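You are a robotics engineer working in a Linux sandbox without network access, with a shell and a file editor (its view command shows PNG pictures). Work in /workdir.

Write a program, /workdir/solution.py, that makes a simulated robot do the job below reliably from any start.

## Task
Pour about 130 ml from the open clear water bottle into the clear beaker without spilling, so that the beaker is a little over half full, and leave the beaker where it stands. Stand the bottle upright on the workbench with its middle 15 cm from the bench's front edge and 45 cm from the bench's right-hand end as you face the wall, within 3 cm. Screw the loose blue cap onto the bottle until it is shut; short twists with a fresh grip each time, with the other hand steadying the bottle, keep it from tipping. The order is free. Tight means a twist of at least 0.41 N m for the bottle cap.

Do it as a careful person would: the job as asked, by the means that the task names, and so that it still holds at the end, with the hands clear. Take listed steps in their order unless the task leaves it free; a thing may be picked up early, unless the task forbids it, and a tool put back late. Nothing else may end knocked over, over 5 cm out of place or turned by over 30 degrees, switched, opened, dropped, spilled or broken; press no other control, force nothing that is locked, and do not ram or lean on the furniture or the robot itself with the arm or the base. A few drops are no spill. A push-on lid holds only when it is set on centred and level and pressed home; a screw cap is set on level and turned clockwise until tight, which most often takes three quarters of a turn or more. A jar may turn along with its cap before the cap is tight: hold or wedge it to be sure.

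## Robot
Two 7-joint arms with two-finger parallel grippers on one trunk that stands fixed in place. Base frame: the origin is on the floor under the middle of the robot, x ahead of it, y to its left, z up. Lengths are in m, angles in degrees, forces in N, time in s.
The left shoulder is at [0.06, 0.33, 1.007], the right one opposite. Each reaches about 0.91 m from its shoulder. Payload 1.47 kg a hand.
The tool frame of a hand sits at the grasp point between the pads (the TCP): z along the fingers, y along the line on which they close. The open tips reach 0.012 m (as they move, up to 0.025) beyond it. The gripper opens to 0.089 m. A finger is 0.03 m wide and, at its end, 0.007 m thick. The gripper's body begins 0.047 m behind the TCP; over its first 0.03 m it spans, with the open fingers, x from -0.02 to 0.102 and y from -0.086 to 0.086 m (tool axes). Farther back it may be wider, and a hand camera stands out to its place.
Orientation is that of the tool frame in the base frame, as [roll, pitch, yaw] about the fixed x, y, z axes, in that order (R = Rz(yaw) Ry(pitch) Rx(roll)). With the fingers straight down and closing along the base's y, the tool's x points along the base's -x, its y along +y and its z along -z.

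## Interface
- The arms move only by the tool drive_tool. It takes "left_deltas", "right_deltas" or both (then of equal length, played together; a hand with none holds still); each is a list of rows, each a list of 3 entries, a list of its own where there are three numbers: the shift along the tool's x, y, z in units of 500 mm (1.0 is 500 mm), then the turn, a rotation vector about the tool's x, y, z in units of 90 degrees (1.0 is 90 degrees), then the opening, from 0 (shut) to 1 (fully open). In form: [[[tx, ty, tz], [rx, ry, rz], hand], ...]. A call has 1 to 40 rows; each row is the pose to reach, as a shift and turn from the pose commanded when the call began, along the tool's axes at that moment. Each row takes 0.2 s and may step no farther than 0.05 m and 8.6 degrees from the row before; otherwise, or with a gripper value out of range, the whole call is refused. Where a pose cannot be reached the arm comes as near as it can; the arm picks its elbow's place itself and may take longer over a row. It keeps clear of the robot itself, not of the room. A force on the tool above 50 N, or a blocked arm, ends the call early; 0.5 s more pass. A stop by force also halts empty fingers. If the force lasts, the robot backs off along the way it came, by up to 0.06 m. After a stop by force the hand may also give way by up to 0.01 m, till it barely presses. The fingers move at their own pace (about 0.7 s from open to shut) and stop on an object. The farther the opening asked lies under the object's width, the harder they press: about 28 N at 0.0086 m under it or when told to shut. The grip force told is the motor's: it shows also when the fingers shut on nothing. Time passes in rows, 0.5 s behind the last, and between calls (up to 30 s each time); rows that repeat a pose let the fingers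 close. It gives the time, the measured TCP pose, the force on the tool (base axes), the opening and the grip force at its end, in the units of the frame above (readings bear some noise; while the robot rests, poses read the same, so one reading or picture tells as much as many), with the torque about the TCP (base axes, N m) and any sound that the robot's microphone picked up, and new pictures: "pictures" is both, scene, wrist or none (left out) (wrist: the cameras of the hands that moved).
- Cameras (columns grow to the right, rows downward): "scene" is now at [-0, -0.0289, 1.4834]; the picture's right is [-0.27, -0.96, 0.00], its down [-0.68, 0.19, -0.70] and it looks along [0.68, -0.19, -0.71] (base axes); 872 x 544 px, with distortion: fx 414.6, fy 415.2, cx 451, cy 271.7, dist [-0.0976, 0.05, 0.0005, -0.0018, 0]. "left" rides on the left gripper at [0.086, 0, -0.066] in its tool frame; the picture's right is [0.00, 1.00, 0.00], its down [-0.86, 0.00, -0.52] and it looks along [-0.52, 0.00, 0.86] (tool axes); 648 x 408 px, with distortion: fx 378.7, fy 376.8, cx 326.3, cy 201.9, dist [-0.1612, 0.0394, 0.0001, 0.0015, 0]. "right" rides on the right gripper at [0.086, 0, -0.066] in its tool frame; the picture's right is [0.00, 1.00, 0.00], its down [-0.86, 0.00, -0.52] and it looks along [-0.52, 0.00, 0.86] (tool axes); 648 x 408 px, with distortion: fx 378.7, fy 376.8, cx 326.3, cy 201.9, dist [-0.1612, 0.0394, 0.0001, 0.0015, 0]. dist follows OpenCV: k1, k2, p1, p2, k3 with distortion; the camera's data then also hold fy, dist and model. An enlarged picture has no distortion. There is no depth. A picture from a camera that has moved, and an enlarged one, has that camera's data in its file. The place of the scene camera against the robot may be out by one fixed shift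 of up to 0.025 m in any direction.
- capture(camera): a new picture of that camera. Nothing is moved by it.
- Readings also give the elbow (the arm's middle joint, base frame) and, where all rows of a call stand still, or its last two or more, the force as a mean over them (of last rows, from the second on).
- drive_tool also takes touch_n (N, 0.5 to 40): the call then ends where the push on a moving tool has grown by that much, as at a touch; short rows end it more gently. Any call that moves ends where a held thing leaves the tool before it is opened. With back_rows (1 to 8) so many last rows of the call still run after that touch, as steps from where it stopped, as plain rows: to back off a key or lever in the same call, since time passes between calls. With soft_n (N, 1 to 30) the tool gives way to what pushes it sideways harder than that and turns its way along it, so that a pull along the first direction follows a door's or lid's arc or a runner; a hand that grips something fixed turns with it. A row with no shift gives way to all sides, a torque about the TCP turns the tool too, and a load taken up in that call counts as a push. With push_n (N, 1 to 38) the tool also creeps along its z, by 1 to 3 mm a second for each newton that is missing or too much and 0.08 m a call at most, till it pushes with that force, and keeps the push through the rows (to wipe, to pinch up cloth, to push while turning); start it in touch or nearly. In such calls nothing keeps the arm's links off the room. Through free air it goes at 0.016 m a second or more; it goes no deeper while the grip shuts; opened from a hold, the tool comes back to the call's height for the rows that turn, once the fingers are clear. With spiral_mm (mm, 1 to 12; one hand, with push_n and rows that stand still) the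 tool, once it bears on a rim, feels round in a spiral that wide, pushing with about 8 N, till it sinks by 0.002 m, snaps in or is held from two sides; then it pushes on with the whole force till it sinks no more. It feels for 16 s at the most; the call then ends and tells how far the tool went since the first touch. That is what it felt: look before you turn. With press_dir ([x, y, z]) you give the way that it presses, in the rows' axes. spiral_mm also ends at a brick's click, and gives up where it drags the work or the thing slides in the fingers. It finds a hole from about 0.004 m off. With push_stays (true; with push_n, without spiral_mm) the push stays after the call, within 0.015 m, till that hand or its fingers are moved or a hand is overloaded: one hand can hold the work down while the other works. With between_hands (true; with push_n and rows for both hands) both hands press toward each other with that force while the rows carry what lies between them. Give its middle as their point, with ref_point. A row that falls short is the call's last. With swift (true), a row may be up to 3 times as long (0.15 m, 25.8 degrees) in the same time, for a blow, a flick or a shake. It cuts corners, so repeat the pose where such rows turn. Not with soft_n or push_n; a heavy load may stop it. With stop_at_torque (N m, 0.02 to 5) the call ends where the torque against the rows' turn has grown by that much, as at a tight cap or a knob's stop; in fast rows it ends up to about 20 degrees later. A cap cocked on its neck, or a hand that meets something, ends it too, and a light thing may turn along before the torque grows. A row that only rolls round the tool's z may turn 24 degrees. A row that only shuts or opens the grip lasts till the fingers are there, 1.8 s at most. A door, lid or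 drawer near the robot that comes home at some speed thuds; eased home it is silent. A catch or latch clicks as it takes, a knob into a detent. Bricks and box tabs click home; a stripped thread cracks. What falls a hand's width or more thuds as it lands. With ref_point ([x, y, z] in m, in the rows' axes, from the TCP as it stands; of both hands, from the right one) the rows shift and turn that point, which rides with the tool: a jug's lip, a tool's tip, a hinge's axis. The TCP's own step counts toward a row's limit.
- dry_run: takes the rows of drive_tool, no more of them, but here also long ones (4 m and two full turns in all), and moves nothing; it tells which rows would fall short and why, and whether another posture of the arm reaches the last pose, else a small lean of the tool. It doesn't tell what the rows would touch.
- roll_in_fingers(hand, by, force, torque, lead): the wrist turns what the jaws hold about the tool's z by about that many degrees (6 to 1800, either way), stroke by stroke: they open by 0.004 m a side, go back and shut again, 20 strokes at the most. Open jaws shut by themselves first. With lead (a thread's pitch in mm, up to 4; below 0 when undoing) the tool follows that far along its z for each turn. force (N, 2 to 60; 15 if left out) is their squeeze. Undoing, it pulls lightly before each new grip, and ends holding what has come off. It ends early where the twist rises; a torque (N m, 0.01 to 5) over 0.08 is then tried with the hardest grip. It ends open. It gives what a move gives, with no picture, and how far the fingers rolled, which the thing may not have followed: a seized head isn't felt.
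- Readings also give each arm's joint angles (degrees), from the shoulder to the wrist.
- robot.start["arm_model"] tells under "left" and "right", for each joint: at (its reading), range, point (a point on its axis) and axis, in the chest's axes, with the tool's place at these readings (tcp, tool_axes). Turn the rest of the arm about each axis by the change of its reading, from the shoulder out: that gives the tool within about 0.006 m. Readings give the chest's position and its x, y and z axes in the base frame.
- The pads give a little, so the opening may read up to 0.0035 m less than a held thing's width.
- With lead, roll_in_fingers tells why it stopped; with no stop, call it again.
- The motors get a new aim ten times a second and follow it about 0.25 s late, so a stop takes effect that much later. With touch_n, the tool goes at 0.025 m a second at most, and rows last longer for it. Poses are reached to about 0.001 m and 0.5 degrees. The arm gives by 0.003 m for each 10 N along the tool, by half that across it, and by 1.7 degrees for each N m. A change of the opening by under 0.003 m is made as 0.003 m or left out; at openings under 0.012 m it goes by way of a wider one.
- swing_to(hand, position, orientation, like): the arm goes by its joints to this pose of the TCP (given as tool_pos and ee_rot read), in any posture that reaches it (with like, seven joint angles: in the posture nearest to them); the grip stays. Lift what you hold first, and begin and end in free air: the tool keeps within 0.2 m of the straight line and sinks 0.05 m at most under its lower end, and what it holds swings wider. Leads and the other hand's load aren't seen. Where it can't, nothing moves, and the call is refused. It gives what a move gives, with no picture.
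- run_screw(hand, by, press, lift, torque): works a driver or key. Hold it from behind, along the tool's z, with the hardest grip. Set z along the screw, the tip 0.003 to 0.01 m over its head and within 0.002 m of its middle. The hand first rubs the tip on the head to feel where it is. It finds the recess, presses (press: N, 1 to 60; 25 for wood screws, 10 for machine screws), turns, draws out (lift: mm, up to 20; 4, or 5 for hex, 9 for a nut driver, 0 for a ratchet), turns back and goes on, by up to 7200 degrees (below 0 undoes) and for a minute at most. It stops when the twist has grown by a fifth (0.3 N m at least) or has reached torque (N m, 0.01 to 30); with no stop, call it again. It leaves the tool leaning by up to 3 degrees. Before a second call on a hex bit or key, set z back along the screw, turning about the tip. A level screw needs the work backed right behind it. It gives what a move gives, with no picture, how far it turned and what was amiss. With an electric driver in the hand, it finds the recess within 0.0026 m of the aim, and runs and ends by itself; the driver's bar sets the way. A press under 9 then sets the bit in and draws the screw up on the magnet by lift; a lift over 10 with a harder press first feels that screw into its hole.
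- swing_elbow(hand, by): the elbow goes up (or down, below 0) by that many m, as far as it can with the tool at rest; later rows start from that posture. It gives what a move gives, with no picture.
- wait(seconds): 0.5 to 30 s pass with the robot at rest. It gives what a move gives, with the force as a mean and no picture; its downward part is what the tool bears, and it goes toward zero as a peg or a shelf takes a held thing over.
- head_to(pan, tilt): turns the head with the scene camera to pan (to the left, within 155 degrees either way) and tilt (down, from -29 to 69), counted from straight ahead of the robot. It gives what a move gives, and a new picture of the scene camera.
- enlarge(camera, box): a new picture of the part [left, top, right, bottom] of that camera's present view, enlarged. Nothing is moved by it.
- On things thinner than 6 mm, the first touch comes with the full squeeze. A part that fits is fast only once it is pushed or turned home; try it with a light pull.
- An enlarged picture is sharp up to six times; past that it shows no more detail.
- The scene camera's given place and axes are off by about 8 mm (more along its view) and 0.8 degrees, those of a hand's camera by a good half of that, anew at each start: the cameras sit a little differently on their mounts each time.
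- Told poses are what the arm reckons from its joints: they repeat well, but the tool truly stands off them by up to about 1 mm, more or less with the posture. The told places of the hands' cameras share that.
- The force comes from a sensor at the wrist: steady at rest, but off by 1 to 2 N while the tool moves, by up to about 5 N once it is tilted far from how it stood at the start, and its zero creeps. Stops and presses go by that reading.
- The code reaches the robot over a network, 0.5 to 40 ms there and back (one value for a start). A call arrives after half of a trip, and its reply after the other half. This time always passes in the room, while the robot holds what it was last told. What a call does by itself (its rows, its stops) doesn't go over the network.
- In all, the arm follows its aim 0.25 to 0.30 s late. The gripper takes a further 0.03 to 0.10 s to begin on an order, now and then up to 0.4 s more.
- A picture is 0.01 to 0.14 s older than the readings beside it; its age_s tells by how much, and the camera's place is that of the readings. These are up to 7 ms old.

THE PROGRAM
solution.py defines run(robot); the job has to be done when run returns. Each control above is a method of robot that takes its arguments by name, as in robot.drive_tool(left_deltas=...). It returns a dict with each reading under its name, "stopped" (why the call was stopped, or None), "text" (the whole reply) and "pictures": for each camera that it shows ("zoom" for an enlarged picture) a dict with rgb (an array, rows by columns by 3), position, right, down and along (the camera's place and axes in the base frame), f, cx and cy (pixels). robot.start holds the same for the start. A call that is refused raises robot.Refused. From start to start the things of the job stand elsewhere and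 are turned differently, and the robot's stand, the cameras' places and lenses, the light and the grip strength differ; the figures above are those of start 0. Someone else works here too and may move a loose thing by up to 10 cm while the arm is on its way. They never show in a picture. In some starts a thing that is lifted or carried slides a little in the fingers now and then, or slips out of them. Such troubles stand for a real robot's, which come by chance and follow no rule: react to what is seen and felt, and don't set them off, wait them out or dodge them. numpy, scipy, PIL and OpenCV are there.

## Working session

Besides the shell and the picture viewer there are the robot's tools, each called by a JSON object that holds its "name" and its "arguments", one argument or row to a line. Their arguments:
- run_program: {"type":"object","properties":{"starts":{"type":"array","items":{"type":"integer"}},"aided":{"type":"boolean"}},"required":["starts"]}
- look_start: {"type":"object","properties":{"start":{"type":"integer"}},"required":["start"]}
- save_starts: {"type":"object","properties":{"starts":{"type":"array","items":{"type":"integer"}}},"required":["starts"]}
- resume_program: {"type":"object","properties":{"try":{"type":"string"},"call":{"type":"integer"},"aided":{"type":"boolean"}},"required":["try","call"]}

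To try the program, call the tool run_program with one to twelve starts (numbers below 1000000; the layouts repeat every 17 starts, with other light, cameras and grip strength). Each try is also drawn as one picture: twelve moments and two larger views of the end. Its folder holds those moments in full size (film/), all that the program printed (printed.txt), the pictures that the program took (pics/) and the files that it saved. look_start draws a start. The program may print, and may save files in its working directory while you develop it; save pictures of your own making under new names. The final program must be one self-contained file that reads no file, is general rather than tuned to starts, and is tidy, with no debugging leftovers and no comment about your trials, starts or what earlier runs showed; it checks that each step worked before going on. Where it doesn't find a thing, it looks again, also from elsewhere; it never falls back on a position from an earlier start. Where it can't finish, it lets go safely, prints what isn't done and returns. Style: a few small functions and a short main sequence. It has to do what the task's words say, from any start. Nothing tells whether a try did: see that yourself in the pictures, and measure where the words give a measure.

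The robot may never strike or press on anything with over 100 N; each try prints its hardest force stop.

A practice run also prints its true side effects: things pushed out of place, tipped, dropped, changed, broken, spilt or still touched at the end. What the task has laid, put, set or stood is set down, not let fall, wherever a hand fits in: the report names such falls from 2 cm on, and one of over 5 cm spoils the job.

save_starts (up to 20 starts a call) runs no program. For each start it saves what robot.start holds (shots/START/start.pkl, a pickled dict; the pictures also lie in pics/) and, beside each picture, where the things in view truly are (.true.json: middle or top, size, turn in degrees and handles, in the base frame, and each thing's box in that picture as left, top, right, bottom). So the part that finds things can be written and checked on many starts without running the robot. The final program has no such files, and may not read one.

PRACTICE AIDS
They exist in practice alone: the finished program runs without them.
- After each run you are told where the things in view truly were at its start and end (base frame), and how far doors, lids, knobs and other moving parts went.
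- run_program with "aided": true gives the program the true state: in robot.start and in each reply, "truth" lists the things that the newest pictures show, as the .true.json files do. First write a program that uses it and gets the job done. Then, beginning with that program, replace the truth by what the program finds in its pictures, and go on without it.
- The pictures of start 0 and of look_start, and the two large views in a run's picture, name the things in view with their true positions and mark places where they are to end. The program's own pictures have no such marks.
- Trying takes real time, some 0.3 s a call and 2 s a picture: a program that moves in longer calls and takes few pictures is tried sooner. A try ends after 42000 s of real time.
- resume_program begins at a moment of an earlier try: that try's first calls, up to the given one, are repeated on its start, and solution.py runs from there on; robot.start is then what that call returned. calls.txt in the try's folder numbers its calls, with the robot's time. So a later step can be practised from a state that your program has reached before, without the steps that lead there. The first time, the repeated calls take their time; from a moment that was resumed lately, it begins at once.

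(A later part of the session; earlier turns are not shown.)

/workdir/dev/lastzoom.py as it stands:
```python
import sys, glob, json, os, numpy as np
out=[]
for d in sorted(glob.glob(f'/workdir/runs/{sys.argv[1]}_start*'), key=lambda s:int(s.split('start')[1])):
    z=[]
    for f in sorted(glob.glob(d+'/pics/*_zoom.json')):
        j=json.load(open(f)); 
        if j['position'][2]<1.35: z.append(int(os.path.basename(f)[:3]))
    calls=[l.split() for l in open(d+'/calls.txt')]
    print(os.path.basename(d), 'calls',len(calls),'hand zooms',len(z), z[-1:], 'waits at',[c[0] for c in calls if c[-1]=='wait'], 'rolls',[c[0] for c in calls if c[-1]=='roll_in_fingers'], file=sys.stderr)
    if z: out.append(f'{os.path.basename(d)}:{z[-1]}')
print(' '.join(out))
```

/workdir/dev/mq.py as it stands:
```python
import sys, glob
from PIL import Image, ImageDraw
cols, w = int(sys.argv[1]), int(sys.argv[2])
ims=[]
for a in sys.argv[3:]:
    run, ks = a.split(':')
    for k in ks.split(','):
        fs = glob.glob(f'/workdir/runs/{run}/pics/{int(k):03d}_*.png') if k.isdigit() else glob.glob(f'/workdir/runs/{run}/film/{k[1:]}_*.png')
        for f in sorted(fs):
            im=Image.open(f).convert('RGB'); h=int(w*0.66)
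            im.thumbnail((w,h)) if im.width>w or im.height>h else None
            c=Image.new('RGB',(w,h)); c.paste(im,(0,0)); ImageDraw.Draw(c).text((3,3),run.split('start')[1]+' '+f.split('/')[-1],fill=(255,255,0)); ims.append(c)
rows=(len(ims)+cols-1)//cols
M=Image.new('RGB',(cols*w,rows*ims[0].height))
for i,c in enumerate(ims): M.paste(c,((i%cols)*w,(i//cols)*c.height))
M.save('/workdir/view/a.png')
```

View /workdir/runs/032_start30516/film.png

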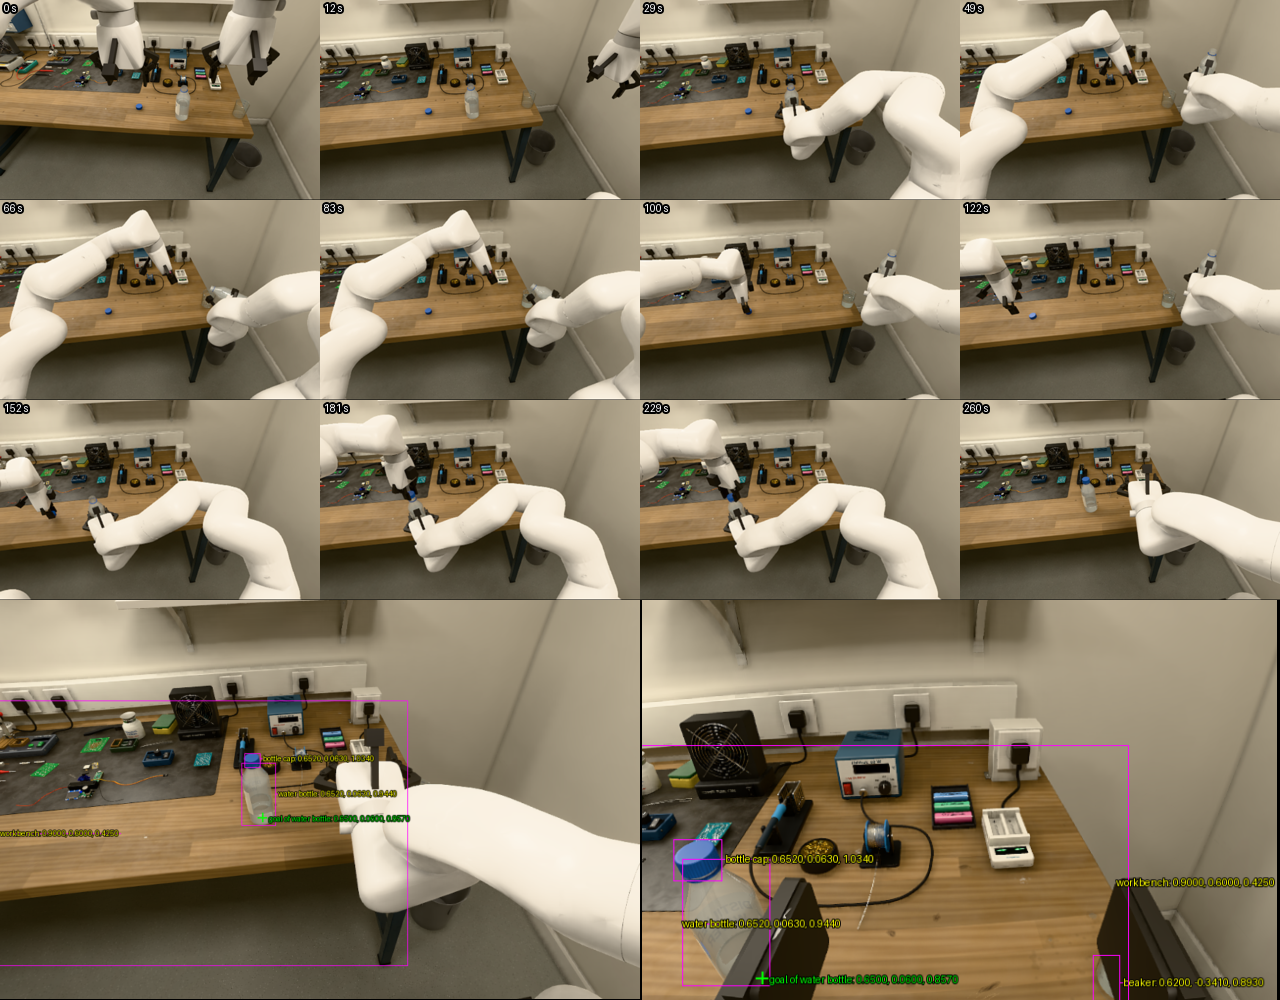

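```bash
cd /workdir; python - <<'E'
import numpy as np
d={30001:((.701,.116),(.95,.65)),30104:((.648,.161),(.9,.7)),30207:((.703,.11),(.95,.65)),30310:((.696,.163),(.95,.7)),30413:((.701,.165),(.95,.7)),30516:((.652,.063),(.9,.6)),30619:((.696,.114),(.95,.65)),30722:((.694,.061),(.95,.6)),30825:((.751,.162),(1.,.7)),30928:((.656,.108),(.9,.65)),31031:((.699,.113),(.95,.65)),31134:((.748,.165),(1.,.7))}
for s,(b,w) in d.items(): print(s, round(1000*np.hypot(b[0]-(w[0]-.25), b[1]-(w[1]-.54)),1),'mm')
E
python dev/mq.py 2 870 032_start30207:99 032_start30413:103 032_start31031:103 032_start30825:104; cp view/a.png view/scales_032.png
python dev/mq.py 3 600 032_start30104:125,128,f07,f08,158,177 032_start30516:111,122,126; cp view/a.png view/caps_032.png
```

```text
30001 6.1 mm
30104 2.2 mm
30207 3.0 mm
30310 5.0 mm
30413 5.1 mm
30516 3.6 mm
30619 5.7 mm
30722 6.1 mm
30825 2.2 mm
30928 6.3 mm
31031 3.2 mm
31134 5.4 mm
```

View /workdir/view/scales_032.png

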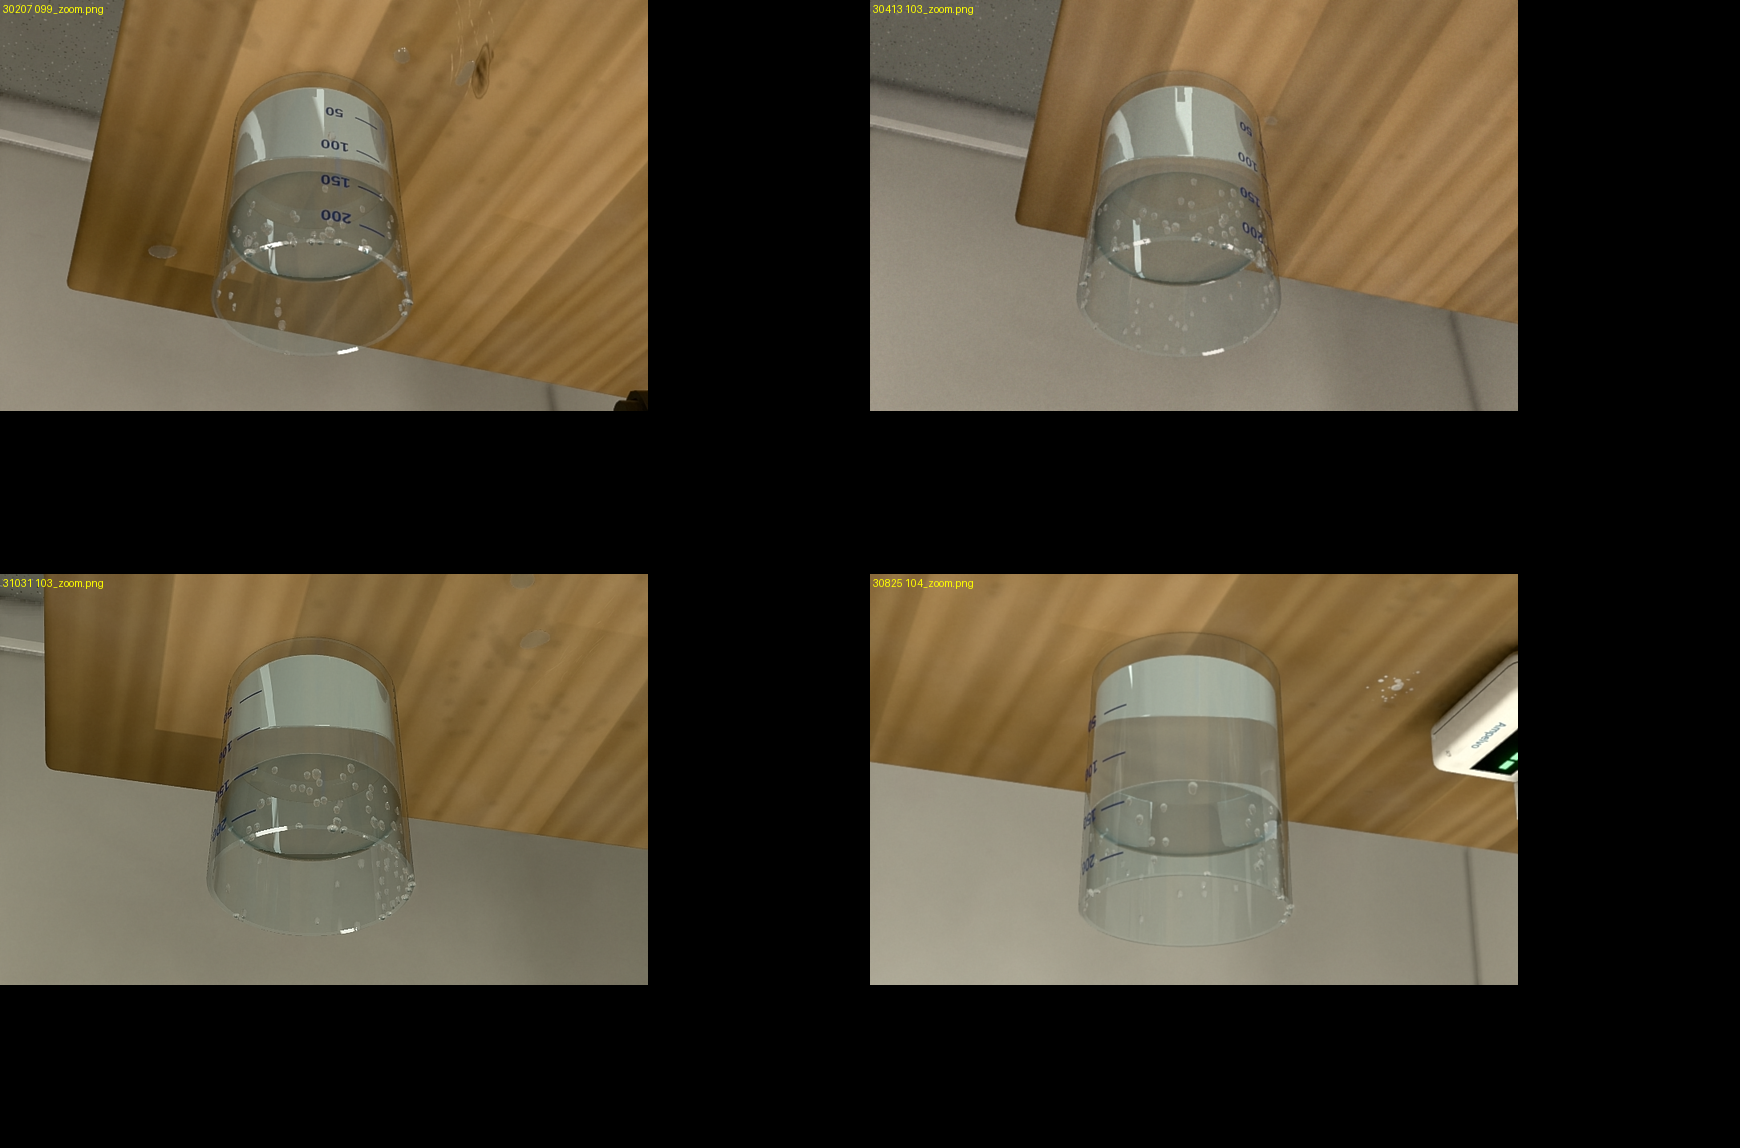

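View /workdir/view/caps_032.png

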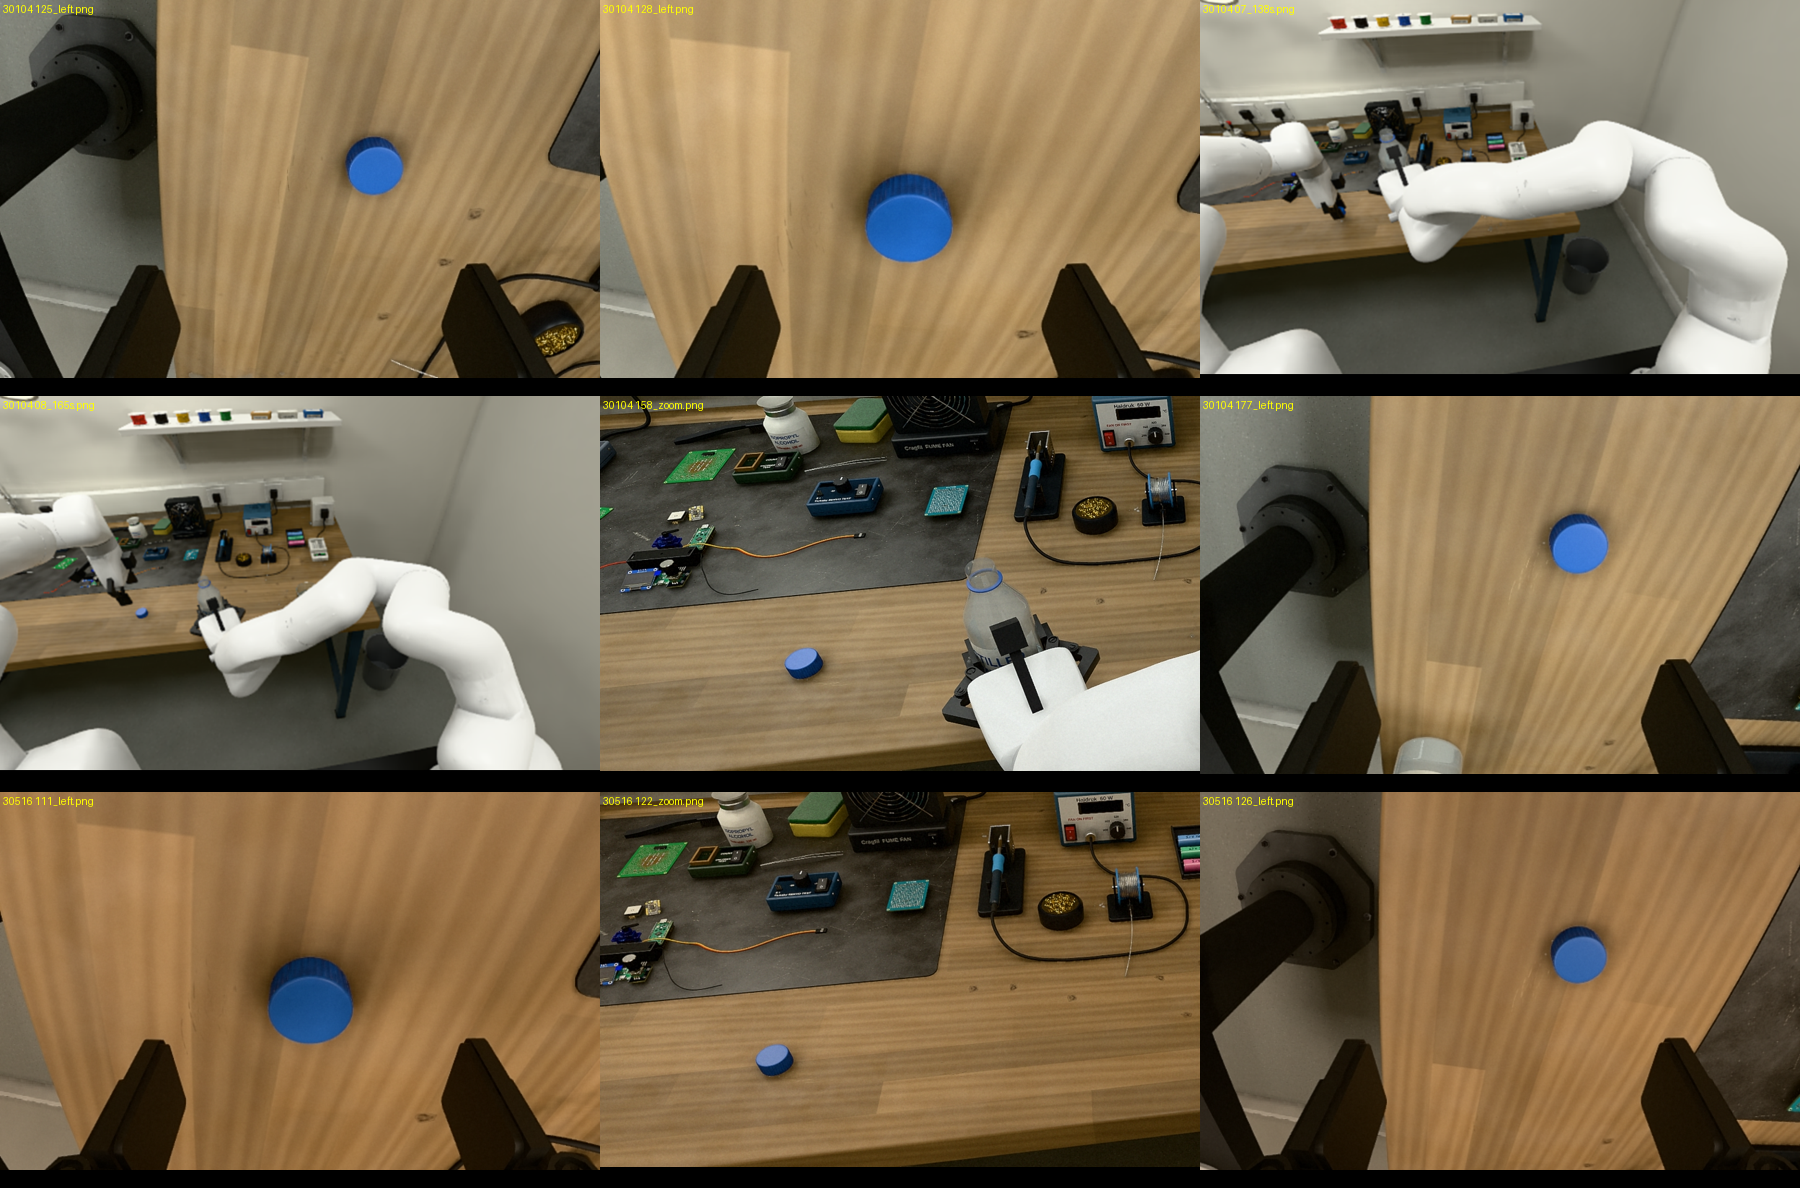

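{"name": "run_program", "arguments": {
  "starts": [31237,31340,31443,31546,31649]
}}

```text
start 31237: the program ran to its end; ended at 230 s after 152 calls; force stops 0; side effects: none; picture: runs/033_start31237/film.png
truly, at the start (base frame, m): water bottle middle [0.711, 0.081, 0.944], turned -55.0 degrees; beaker middle [0.597, 0.008, 0.893], turned -131.0 degrees; workbench middle [0.95, 0.7, 0.425], turned -90.0 degrees
truly, at the end (base frame, m): water bottle middle [0.699, 0.161, 0.944], turned -35.0 degrees; beaker middle [0.597, 0.008, 0.893], turned -131.0 degrees; workbench middle [0.95, 0.7, 0.425], turned -90.0 degrees; bottle cap middle [0.699, 0.161, 1.034], turned -47.0 degrees
truly, parts that move: solder spool turns from 0 (shut) to 360 (open) degrees: -0 at the start, -0 to -0 on the way, -0 at the end; temperature dial turns from -100 (shut) to 100 (open) degrees: 0 at the start, 0 to 0 on the way, 0 at the end; station switch turns from -12 (shut) to 12 (open) degrees: -12 at the start, -12 to -12 on the way, -12 at the end; servo tester switch turns from -12 (shut) to 12 (open) degrees: -12 at the start, -12 to -12 on the way, -12 at the end; servo tester dial turns from -90 (shut) to 90 (open) degrees: 0 at the start, 0 to 0 on the way, 0 at the end; encoder knob turns from 0 (shut) to 360 (open) degrees: 0 at the start, 0 to 0 on the way, 0 at the end
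Done: about 127 ml poured, the cap tight and the bottle at its place.

start 31340: the program ran to its end; ended at 216 s after 140 calls; force stops 0; side effects: none; picture: runs/033_start31340/film.png
truly, at the start (base frame, m): water bottle middle [0.548, 0.002, 0.944], turned -19.0 degrees; beaker middle [0.669, -0.281, 0.893], turned 56.0 degrees; workbench middle [0.9, 0.65, 0.425], turned -90.0 degrees; bottle cap middle [0.64, 0.23, 0.858], turned -90.0 degrees
truly, at the end (base frame, m): water bottle middle [0.651, 0.111, 0.944], turned -9.0 degrees; beaker middle [0.669, -0.281, 0.893], turned 56.0 degrees; workbench middle [0.9, 0.65, 0.425], turned -90.0 degrees; bottle cap middle [0.651, 0.111, 1.034], turned -43.0 degrees
truly, parts that move: solder spool turns from 0 (shut) to 360 (open) degrees: -0 at the start, -0 to -0 on the way, -0 at the end; right bay's plus spring slides from 0 (shut) to 2 (open) mm: -0 at the start, -0 to -0 on the way, -0 at the end; left bay's plus spring slides from 0 (shut) to 2 (open) mm: -0 at the start, -0 to -0 on the way, -0 at the end; servo tester switch turns from -12 (shut) to 12 (open) degrees: -12 at the start, -12 to -12 on the way, -12 at the end; servo tester dial turns from -90 (shut) to 90 (open) degrees: 0 at the start, 0 to 0 on the way, 0 at the end; station switch turns from -12 (shut) to 12 (open) degrees: -12 at the start, -12 to -12 on the way, -12 at the end; temperature dial turns from -100 (shut) to 100 (open) degrees: 0 at the start, 0 to 0 on the way, 0 at the end
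Done: about 130 ml poured, the cap tight and the bottle at its place.

start 31443: the program ran to its end; ended at 1023 s after 506 calls; force stops 0; side effects: none; picture: runs/033_start31443/film.png
truly, at the start (base frame, m): water bottle middle [0.577, 0.016, 0.944], turned 70.0 degrees; beaker middle [0.723, -0.22, 0.893], turned -139.0 degrees; workbench middle [0.9, 0.7, 0.425], turned -90.0 degrees
truly, at the end (base frame, m): water bottle middle [0.651, 0.163, 0.944], turned 90.0 degrees; beaker middle [0.723, -0.22, 0.893], turned -139.0 degrees; workbench middle [0.9, 0.7, 0.425], turned -90.0 degrees; bottle cap middle [0.651, 0.163, 1.034], turned 64.0 degrees
truly, parts that move: solder spool turns from 0 (shut) to 360 (open) degrees: -0 at the start, -0 to -0 on the way, -0 at the end; right bay's plus spring slides from 0 (shut) to 2 (open) mm: -0 at the start, -0 to -0 on the way, -0 at the end; left bay's plus spring slides from 0 (shut) to 2 (open) mm: -0 at the start, -0 to -0 on the way, -0 at the end; temperature dial turns from -100 (shut) to 100 (open) degrees: 0 at the start, 0 to 0 on the way, 0 at the end; servo tester switch turns from -12 (shut) to 12 (open) degrees: -12 at the start, -12 to -12 on the way, -12 at the end; servo tester dial turns from -90 (shut) to 90 (open) degrees: 0 at the start, 0 to 0 on the way, 0 at the end; encoder knob turns from 0 (shut) to 360 (open) degrees: 0 at the start, 0 to 0 on the way, 0 at the end; station switch turns from -12 (shut) to 12 (open) degrees: -12 at the start, -12 to -12 on the way, -12 at the end
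Done: about 133 ml poured, the cap tight and the bottle at its place.

start 31546: the program ran to its end; ended at 221 s after 144 calls; force stops 0; side effects: none; picture: runs/033_start31546/film.png
truly, at the start (base frame, m): water bottle middle [0.648, -0.049, 0.944], turned 20.0 degrees; beaker middle [0.762, -0.151, 0.893], turned 26.0 degrees; workbench middle [0.95, 0.65, 0.425], turned -90.0 degrees
truly, at the end (base frame, m): water bottle middle [0.7, 0.111, 0.944], turned 25.0 degrees; beaker middle [0.762, -0.151, 0.893], turned 26.0 degrees; workbench middle [0.95, 0.65, 0.425], turned -90.0 degrees; bottle cap middle [0.7, 0.111, 1.034], turned -46.0 degrees
truly, parts that move: solder spool turns from 0 (shut) to 360 (open) degrees: -0 at the start, -0 to -0 on the way, -0 at the end; right bay's plus spring slides from 0 (shut) to 2 (open) mm: -0 at the start, -0 to -0 on the way, -0 at the end; left bay's plus spring slides from 0 (shut) to 2 (open) mm: -0 at the start, -0 to -0 on the way, -0 at the end; servo tester switch turns from -12 (shut) to 12 (open) degrees: -12 at the start, -12 to -12 on the way, -12 at the end; servo tester dial turns from -90 (shut) to 90 (open) degrees: 0 at the start, 0 to 0 on the way, 0 at the end; encoder knob turns from 0 (shut) to 360 (open) degrees: 0 at the start, 0 to 0 on the way, 0 at the end; station switch turns from -12 (shut) to 12 (open) degrees: -12 at the start, -12 to -12 on the way, -12 at the end
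Done: about 129 ml poured, the cap tight and the bottle at its place.

start 31649: the program ran to its end; ended at 242 s after 157 calls; force stops 0; side effects: none; picture: runs/033_start31649/film.png
truly, at the start (base frame, m): water bottle middle [0.592, -0.069, 0.944], turned 151.0 degrees; beaker middle [0.603, -0.229, 0.893], turned -138.0 degrees; workbench middle [0.95, 0.6, 0.425], turned -90.0 degrees
truly, at the end (base frame, m): water bottle middle [0.697, 0.065, 0.944], turned 151.0 degrees; beaker middle [0.603, -0.229, 0.893], turned -138.0 degrees; workbench middle [0.95, 0.6, 0.425], turned -90.0 degrees; bottle cap middle [0.697, 0.065, 1.033], turned -84.0 degrees
truly, parts that move: solder spool turns from 0 (shut) to 360 (open) degrees: -0 at the start, -0 to -0 on the way, -0 at the end; servo tester switch turns from -12 (shut) to 12 (open) degrees: -12 at the start, -12 to -12 on the way, -12 at the end; servo tester dial turns from -90 (shut) to 90 (open) degrees: 0 at the start, 0 to 0 on the way, 0 at the end; station switch turns from -12 (shut) to 12 (open) degrees: -12 at the start, -12 to -12 on the way, -12 at the end
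Done: about 127 ml poured, the cap tight and the bottle at its place.
```

```bash
cd /workdir; md5sum solution.py dev/final_c.py; python dev/mq.py 3 600 $(python dev/lastzoom.py 033); cp view/a.png view/levels_033.png; awk '{printf "%s:%s:%s ", $1, $2, substr($4,1,7)} NR%8==0{print ""}' runs/033_start31443/calls.txt | sed -n 11,70p; ls runs/033_start31443/pics | grep png | tr '\n' ' '
```

```text
0966de19f73c1069dc4ae066272f9b2f  solution.py
0966de19f73c1069dc4ae066272f9b2f  dev/final_c.py
81:78.5:capture 82:78.6:enlarge 83:80.0:drive_t 84:80.0:capture 85:80.1:enlarge 86:82.1:drive_t 87:86.1:drive_t 88:86.1:enlarge 
89:92.1:drive_t 90:92.1:dry_run 91:96.1:drive_t 92:96.2:capture 93:98.2:drive_t 94:98.2:capture 95:99.7:drive_t 96:101.6:drive_t 
97:103.0:drive_t 98:104.8:drive_t 99:107.4:drive_t 100:109.0:drive_t 101:112.0:drive_t 102:115.1:drive_t 103:115.2:enlarge 104:115.3:dry_run 
105:118.9:drive_t 106:118.9:capture 107:121.0:drive_t 108:121.0:capture 109:122.4:drive_t 110:124.4:drive_t 111:125.8:drive_t 112:127.6:drive_t 
113:128.9:drive_t 114:129.0:dry_run 115:130.3:drive_t 116:138.3:drive_t 117:140.7:drive_t 118:147.7:drive_t 119:148.8:drive_t 120:149.9:drive_t 
121:152.5:drive_t 122:154.7:drive_t 123:154.7:capture 124:155.0:dry_run 125:157.0:drive_t 126:157.0:capture 127:159.9:drive_t 128:161.3:drive_t 
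129:167.2:drive_t 130:171.6:drive_t 131:171.7:capture 132:174.3:drive_t 133:175.3:drive_t 134:183.1:drive_t 135:184.9:drive_t 136:186.2:drive_t 
137:186.3:capture 138:189.2:drive_t 139:190.1:drive_t 140:197.9:drive_t 141:199.7:drive_t 142:201.1:drive_t 143:201.1:capture 144:203.8:drive_t 
145:204.8:drive_t 146:210.7:drive_t 147:212.5:drive_t 148:214.5:drive_t 149:218.9:drive_t 150:222.8:drive_t 151:225.3:drive_t 152:226.3:drive_t 
153:227.4:drive_t 154:229.2:drive_t 155:230.6:drive_t 156:233.6:drive_t 157:237.2:drive_t 158:238.7:wait 159:239.7:drive_t 160:241.1:drive_t 
161:243.7:drive_t 162:245.9:drive_t 163:250.1:drive_t 164:254.0:drive_t 165:254.1:capture 166:254.4:dry_run 167:256.4:drive_t 168:256.4:capture 
169:259.2:drive_t 170:260.6:drive_t 171:260.7:dry_run 172:264.2:drive_t 173:264.3:capture 174:266.3:drive_t 175:266.3:capture 176:267.8:drive_t 
177:269.8:drive_t 178:271.1:drive_t 179:272.9:drive_t 180:274.3:drive_t 181:275.4:drive_t 182:276.8:drive_t 183:279.4:drive_t 184:281.5:drive_t 
185:281.6:capture 186:281.9:dry_run 187:283.8:drive_t 188:283.9:capture 189:286.7:drive_t 190:288.6:drive_t 191:294.6:drive_t 192:299.0:drive_t 
193:299.0:capture 194:301.7:drive_t 195:302.7:drive_t 196:311.2:drive_t 197:313.5:drive_t 198:314.9:drive_t 199:314.9:capture 200:317.4:drive_t 
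201:318.8:drive_t 202:319.8:drive_t 203:336.9:drive_t 204:338.7:drive_t 205:340.1:drive_t 206:340.1:capture 207:342.6:drive_t 208:343.9:drive_t 
209:344.9:drive_t 210:362.1:drive_t 211:363.9:drive_t 212:365.9:drive_t 213:370.1:drive_t 214:374.2:drive_t 215:376.8:drive_t 216:377.8:drive_t 
217:379.2:drive_t 218:381.0:drive_t 219:382.1:drive_t 220:385.1:drive_t 221:388.7:drive_t 222:390.2:wait 223:391.3:drive_t 224:392.4:drive_t 
225:395.0:drive_t 226:397.2:drive_t 227:401.4:drive_t 228:405.4:drive_t 229:405.4:capture 230:405.7:dry_run 231:407.7:drive_t 232:407.7:capture 
233:410.6:drive_t 234:412.0:drive_t 235:412.0:dry_run 236:415.6:drive_t 237:415.6:capture 238:417.7:drive_t 239:417.7:capture 240:419.1:drive_t 
241:421.1:drive_t 242:422.5:drive_t 243:424.3:drive_t 244:425.6:drive_t 245:426.7:drive_t 246:428.1:drive_t 247:430.7:drive_t 248:432.9:drive_t 
249:432.9:capture 250:433.2:dry_run 251:435.2:drive_t 252:435.2:capture 253:438.1:drive_t 254:439.4:drive_t 255:445.4:drive_t 256:449.8:drive_t 
257:449.8:capture 258:452.5:drive_t 259:453.5:drive_t 260:464.8:drive_t 261:466.6:drive_t 262:467.9:drive_t 263:468.0:capture 264:470.6:drive_t 
265:471.8:drive_t 266:480.3:drive_t 267:482.1:drive_t 268:483.5:drive_t 269:483.5:capture 270:486.2:drive_t 271:487.3:drive_t 272:504.4:drive_t 
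273:506.2:drive_t 274:508.2:drive_t 275:512.6:drive_t 276:516.8:drive_t 277:519.1:drive_t 278:520.2:drive_t 279:521.3:drive_t 280:523.1:drive_t 
281:524.5:drive_t 282:527.5:drive_t 283:531.0:drive_t 284:532.6:wait 285:533.6:drive_t 286:535.0:drive_t 287:537.6:drive_t 288:539.8:drive_t 
289:543.9:drive_t 290:547.9:drive_t 291:548.0:capture 292:548.3:dry_run 293:550.2:drive_t 294:550.3:capture 295:553.1:drive_t 296:554.5:drive_t 
297:554.5:dry_run 298:558.1:drive_t 299:558.1:capture 300:560.2:drive_t 301:560.2:capture 302:561.6:drive_t 303:563.6:drive_t 304:565.0:drive_t 
305:566.8:drive_t 306:568.1:drive_t 307:569.2:drive_t 308:570.5:drive_t 309:573.1:drive_t 310:575.3:drive_t 311:575.3:capture 312:575.6:dry_run 
313:577.6:drive_t 314:577.6:capture 315:580.5:drive_t 316:581.9:drive_t 317:587.9:drive_t 318:592.2:drive_t 319:592.2:capture 320:594.9:drive_t 
321:595.9:drive_t 322:605.8:drive_t 323:607.6:drive_t 324:609.0:drive_t 325:609.0:capture 326:611.7:drive_t 327:612.7:drive_t 328:624.5:drive_t 
329:626.3:drive_t 330:627.6:drive_t 331:627.7:capture 332:630.4:drive_t 333:631.4:drive_t 334:648.6:drive_t 335:650.3:drive_t 336:652.3:drive_t 
337:655.3:drive_t 338:656.9:wait 339:657.9:drive_t 340:659.3:drive_t 341:661.9:drive_t 342:664.1:drive_t 343:668.2:drive_t 344:672.2:drive_t 
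345:672.2:capture 346:672.6:dry_run 347:674.5:drive_t 348:674.6:capture 349:677.4:drive_t 350:678.8:drive_t 351:678.8:dry_run 352:681.6:drive_t 
353:681.6:capture 354:681.7:dry_run 355:683.1:drive_t 356:683.1:capture 357:685.2:drive_t 358:685.2:capture 359:686.6:drive_t 360:688.6:drive_t 
361:690.0:drive_t 362:691.8:drive_t 363:696.8:drive_t 364:701.5:drive_t 365:704.0:drive_t 366:705.0:drive_t 367:706.2:drive_t 368:708.0:drive_t 
369:710.2:drive_t 370:712.1:drive_t 371:713.5:drive_t 372:715.3:drive_t 373:720.1:drive_t 374:721.8:drive_t 375:722.8:drive_t 376:724.2:drive_t 
377:725.9:drive_t 378:726.0:capture 379:731.4:drive_t 380:733.4:drive_t 381:735.3:drive_t 382:737.1:drive_t 383:741.9:drive_t 384:744.0:drive_t 
385:745.0:drive_t 386:746.4:drive_t 387:748.1:drive_t 388:748.2:capture 389:751.8:drive_t 390:751.8:dry_run 391:756.6:drive_t 392:761.6:drive_t 
393:761.6:capture 394:763.6:drive_t 395:763.7:capture 396:765.1:drive_t 397:767.1:drive_t 398:768.5:drive_t 399:770.2:drive_t 400:771.6:drive_t 
401:772.7:drive_t 402:774.1:drive_t 403:776.6:drive_t 404:778.8:drive_t 405:778.8:capture 406:779.1:dry_run 407:781.1:drive_t 408:781.1:capture 
409:784.0:drive_t 410:785.4:drive_t 411:791.3:drive_t 412:795.7:drive_t 413:795.8:capture 414:798.4:drive_t 415:799.5:drive_t 416:807.2:drive_t 
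417:809.0:drive_t 418:810.4:drive_t 419:810.4:capture 420:813.1:drive_t 421:814.1:drive_t 422:822.1:drive_t 423:823.9:drive_t 424:825.3:drive_t 
425:825.3:capture 426:828.0:drive_t 427:828.9:drive_t 428:836.5:drive_t 429:838.2:drive_t 430:840.2:drive_t 431:844.6:drive_t 432:848.6:drive_t 
433:851.1:drive_t 434:852.1:drive_t 435:853.5:drive_t 436:855.3:drive_t 437:856.5:drive_t 438:859.4:drive_t 439:863.0:drive_t 440:864.5:wait 
441:865.6:drive_t 442:866.8:drive_t 443:869.3:drive_t 444:871.5:drive_t 445:875.7:drive_t 446:879.7:drive_t 447:879.7:capture 448:880.0:dry_run 
449:882.0:drive_t 450:882.0:capture 451:884.9:drive_t 452:886.2:drive_t 453:886.3:dry_run 454:889.9:drive_t 455:889.9:capture 456:891.9:drive_t 
457:892.0:capture 458:893.4:drive_t 459:895.4:drive_t 460:896.7:drive_t 461:898.5:drive_t 462:899.9:drive_t 463:901.0:drive_t 464:902.1:drive_t 
465:904.7:drive_t 466:906.9:drive_t 467:906.9:capture 468:907.2:dry_run 469:909.2:drive_t 470:909.2:capture 471:912.1:drive_t 472:913.4:drive_t 
473:919.4:drive_t 474:923.8:drive_t 475:923.8:capture 476:926.3:drive_t 477:927.7:drive_t 478:928.7:drive_t 479:945.9:drive_t 480:947.6:drive_t 
481:949.0:drive_t 482:949.0:capture 483:951.5:drive_t 484:952.8:drive_t 485:953.8:drive_t 486:962.5:drive_t 487:963.7:drive_t 488:965.1:drive_t 
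489:991.1:roll_in 490:992.5:drive_t 491:994.3:drive_t 492:999.1:drive_t 493:1000.5:drive_t 494:1000.5:capture 495:1004.1:drive_t 496:1004.1:dry_run 
497:1005.7:drive_t 498:1008.1:drive_t 499:1010.4:drive_t 500:1011.5:drive_t 501:1012.9:drive_t 502:1015.5:drive_t 503:1017.2:drive_t 504:1017.2:capture 
505:1019.1:drive_t 506:1022.9:drive_t 000_left.png 000_right.png 000_scene.png 004_left.png 005_right.png 006_scene.png 007_scene.png 008_zoom.png 009_zoom.png 010_zoom.png 013_right.png 014_right.png 018_right.png 021_right.png 029_right.png 035_zoom.png 036_right.png 038_right.png 041_right.png 042_zoom.png 044_right.png 045_zoom.png 047_right.png 048_zoom.png 050_right.png 051_zoom.png 054_right.png 055_zoom.png 057_right.png 058_zoom.png 060_right.png 061_zoom.png 063_right.png 064_zoom.png 067_right.png 068_zoom.png 070_right.png 071_zoom.png 073_right.png 074_zoom.png 076_right.png 077_zoom.png 080_right.png 081_zoom.png 083_right.png 084_zoom.png 086_right.png 087_zoom.png 089_right.png 090_zoom.png 093_right.png 094_zoom.png 096_right.png 097_zoom.png 101_zoom.png 106_left.png 109_left.png 120_zoom.png 124_left.png 126_left.png 144_right.png 148_right.png 154_left.png 161_left.png 168_left.png 194_right.png 197_right.png 203_left.png 205_left.png 216_right.png 219_right.png 225_left.png 232_left.png 240_left.png 266_right.png 269_right.png 274_left.png 276_left.png 287_right.png 290_right.png 296_left.png 302_left.png 309_left.png 333_right.png 336_right.png 341_left.png 343_left.png 354_right.png 357_right.png 362_left.png 369_left.png 376_left.png 391_right.png 394_right.png 399_left.png 402_left.png 404_left.png 425_left.png 436_left.png 441_left.png 443_left.png 454_right.png 457_right.png 462_left.png 468_left.png 475_left.png 498_right.png 501_right.png 506_left.png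 508_left.png 518_right.png 521_right.png 527_left.png 534_left.png 547_left.png 558_right.png 033_start31237 calls 152 hand zooms 20 [116] waits at [] rolls ['135']
033_start31340 calls 140 hand zooms 20 [100] waits at [] rolls ['123']
033_start31443 calls 506 hand zooms 20 [101] waits at ['158', '222', '284', '338', '440'] rolls ['489']
033_start31546 calls 144 hand zooms 21 [103] waits at [] rolls ['127']
033_start31649 calls 157 hand zooms 20 [99] waits at [] rolls ['140']
```

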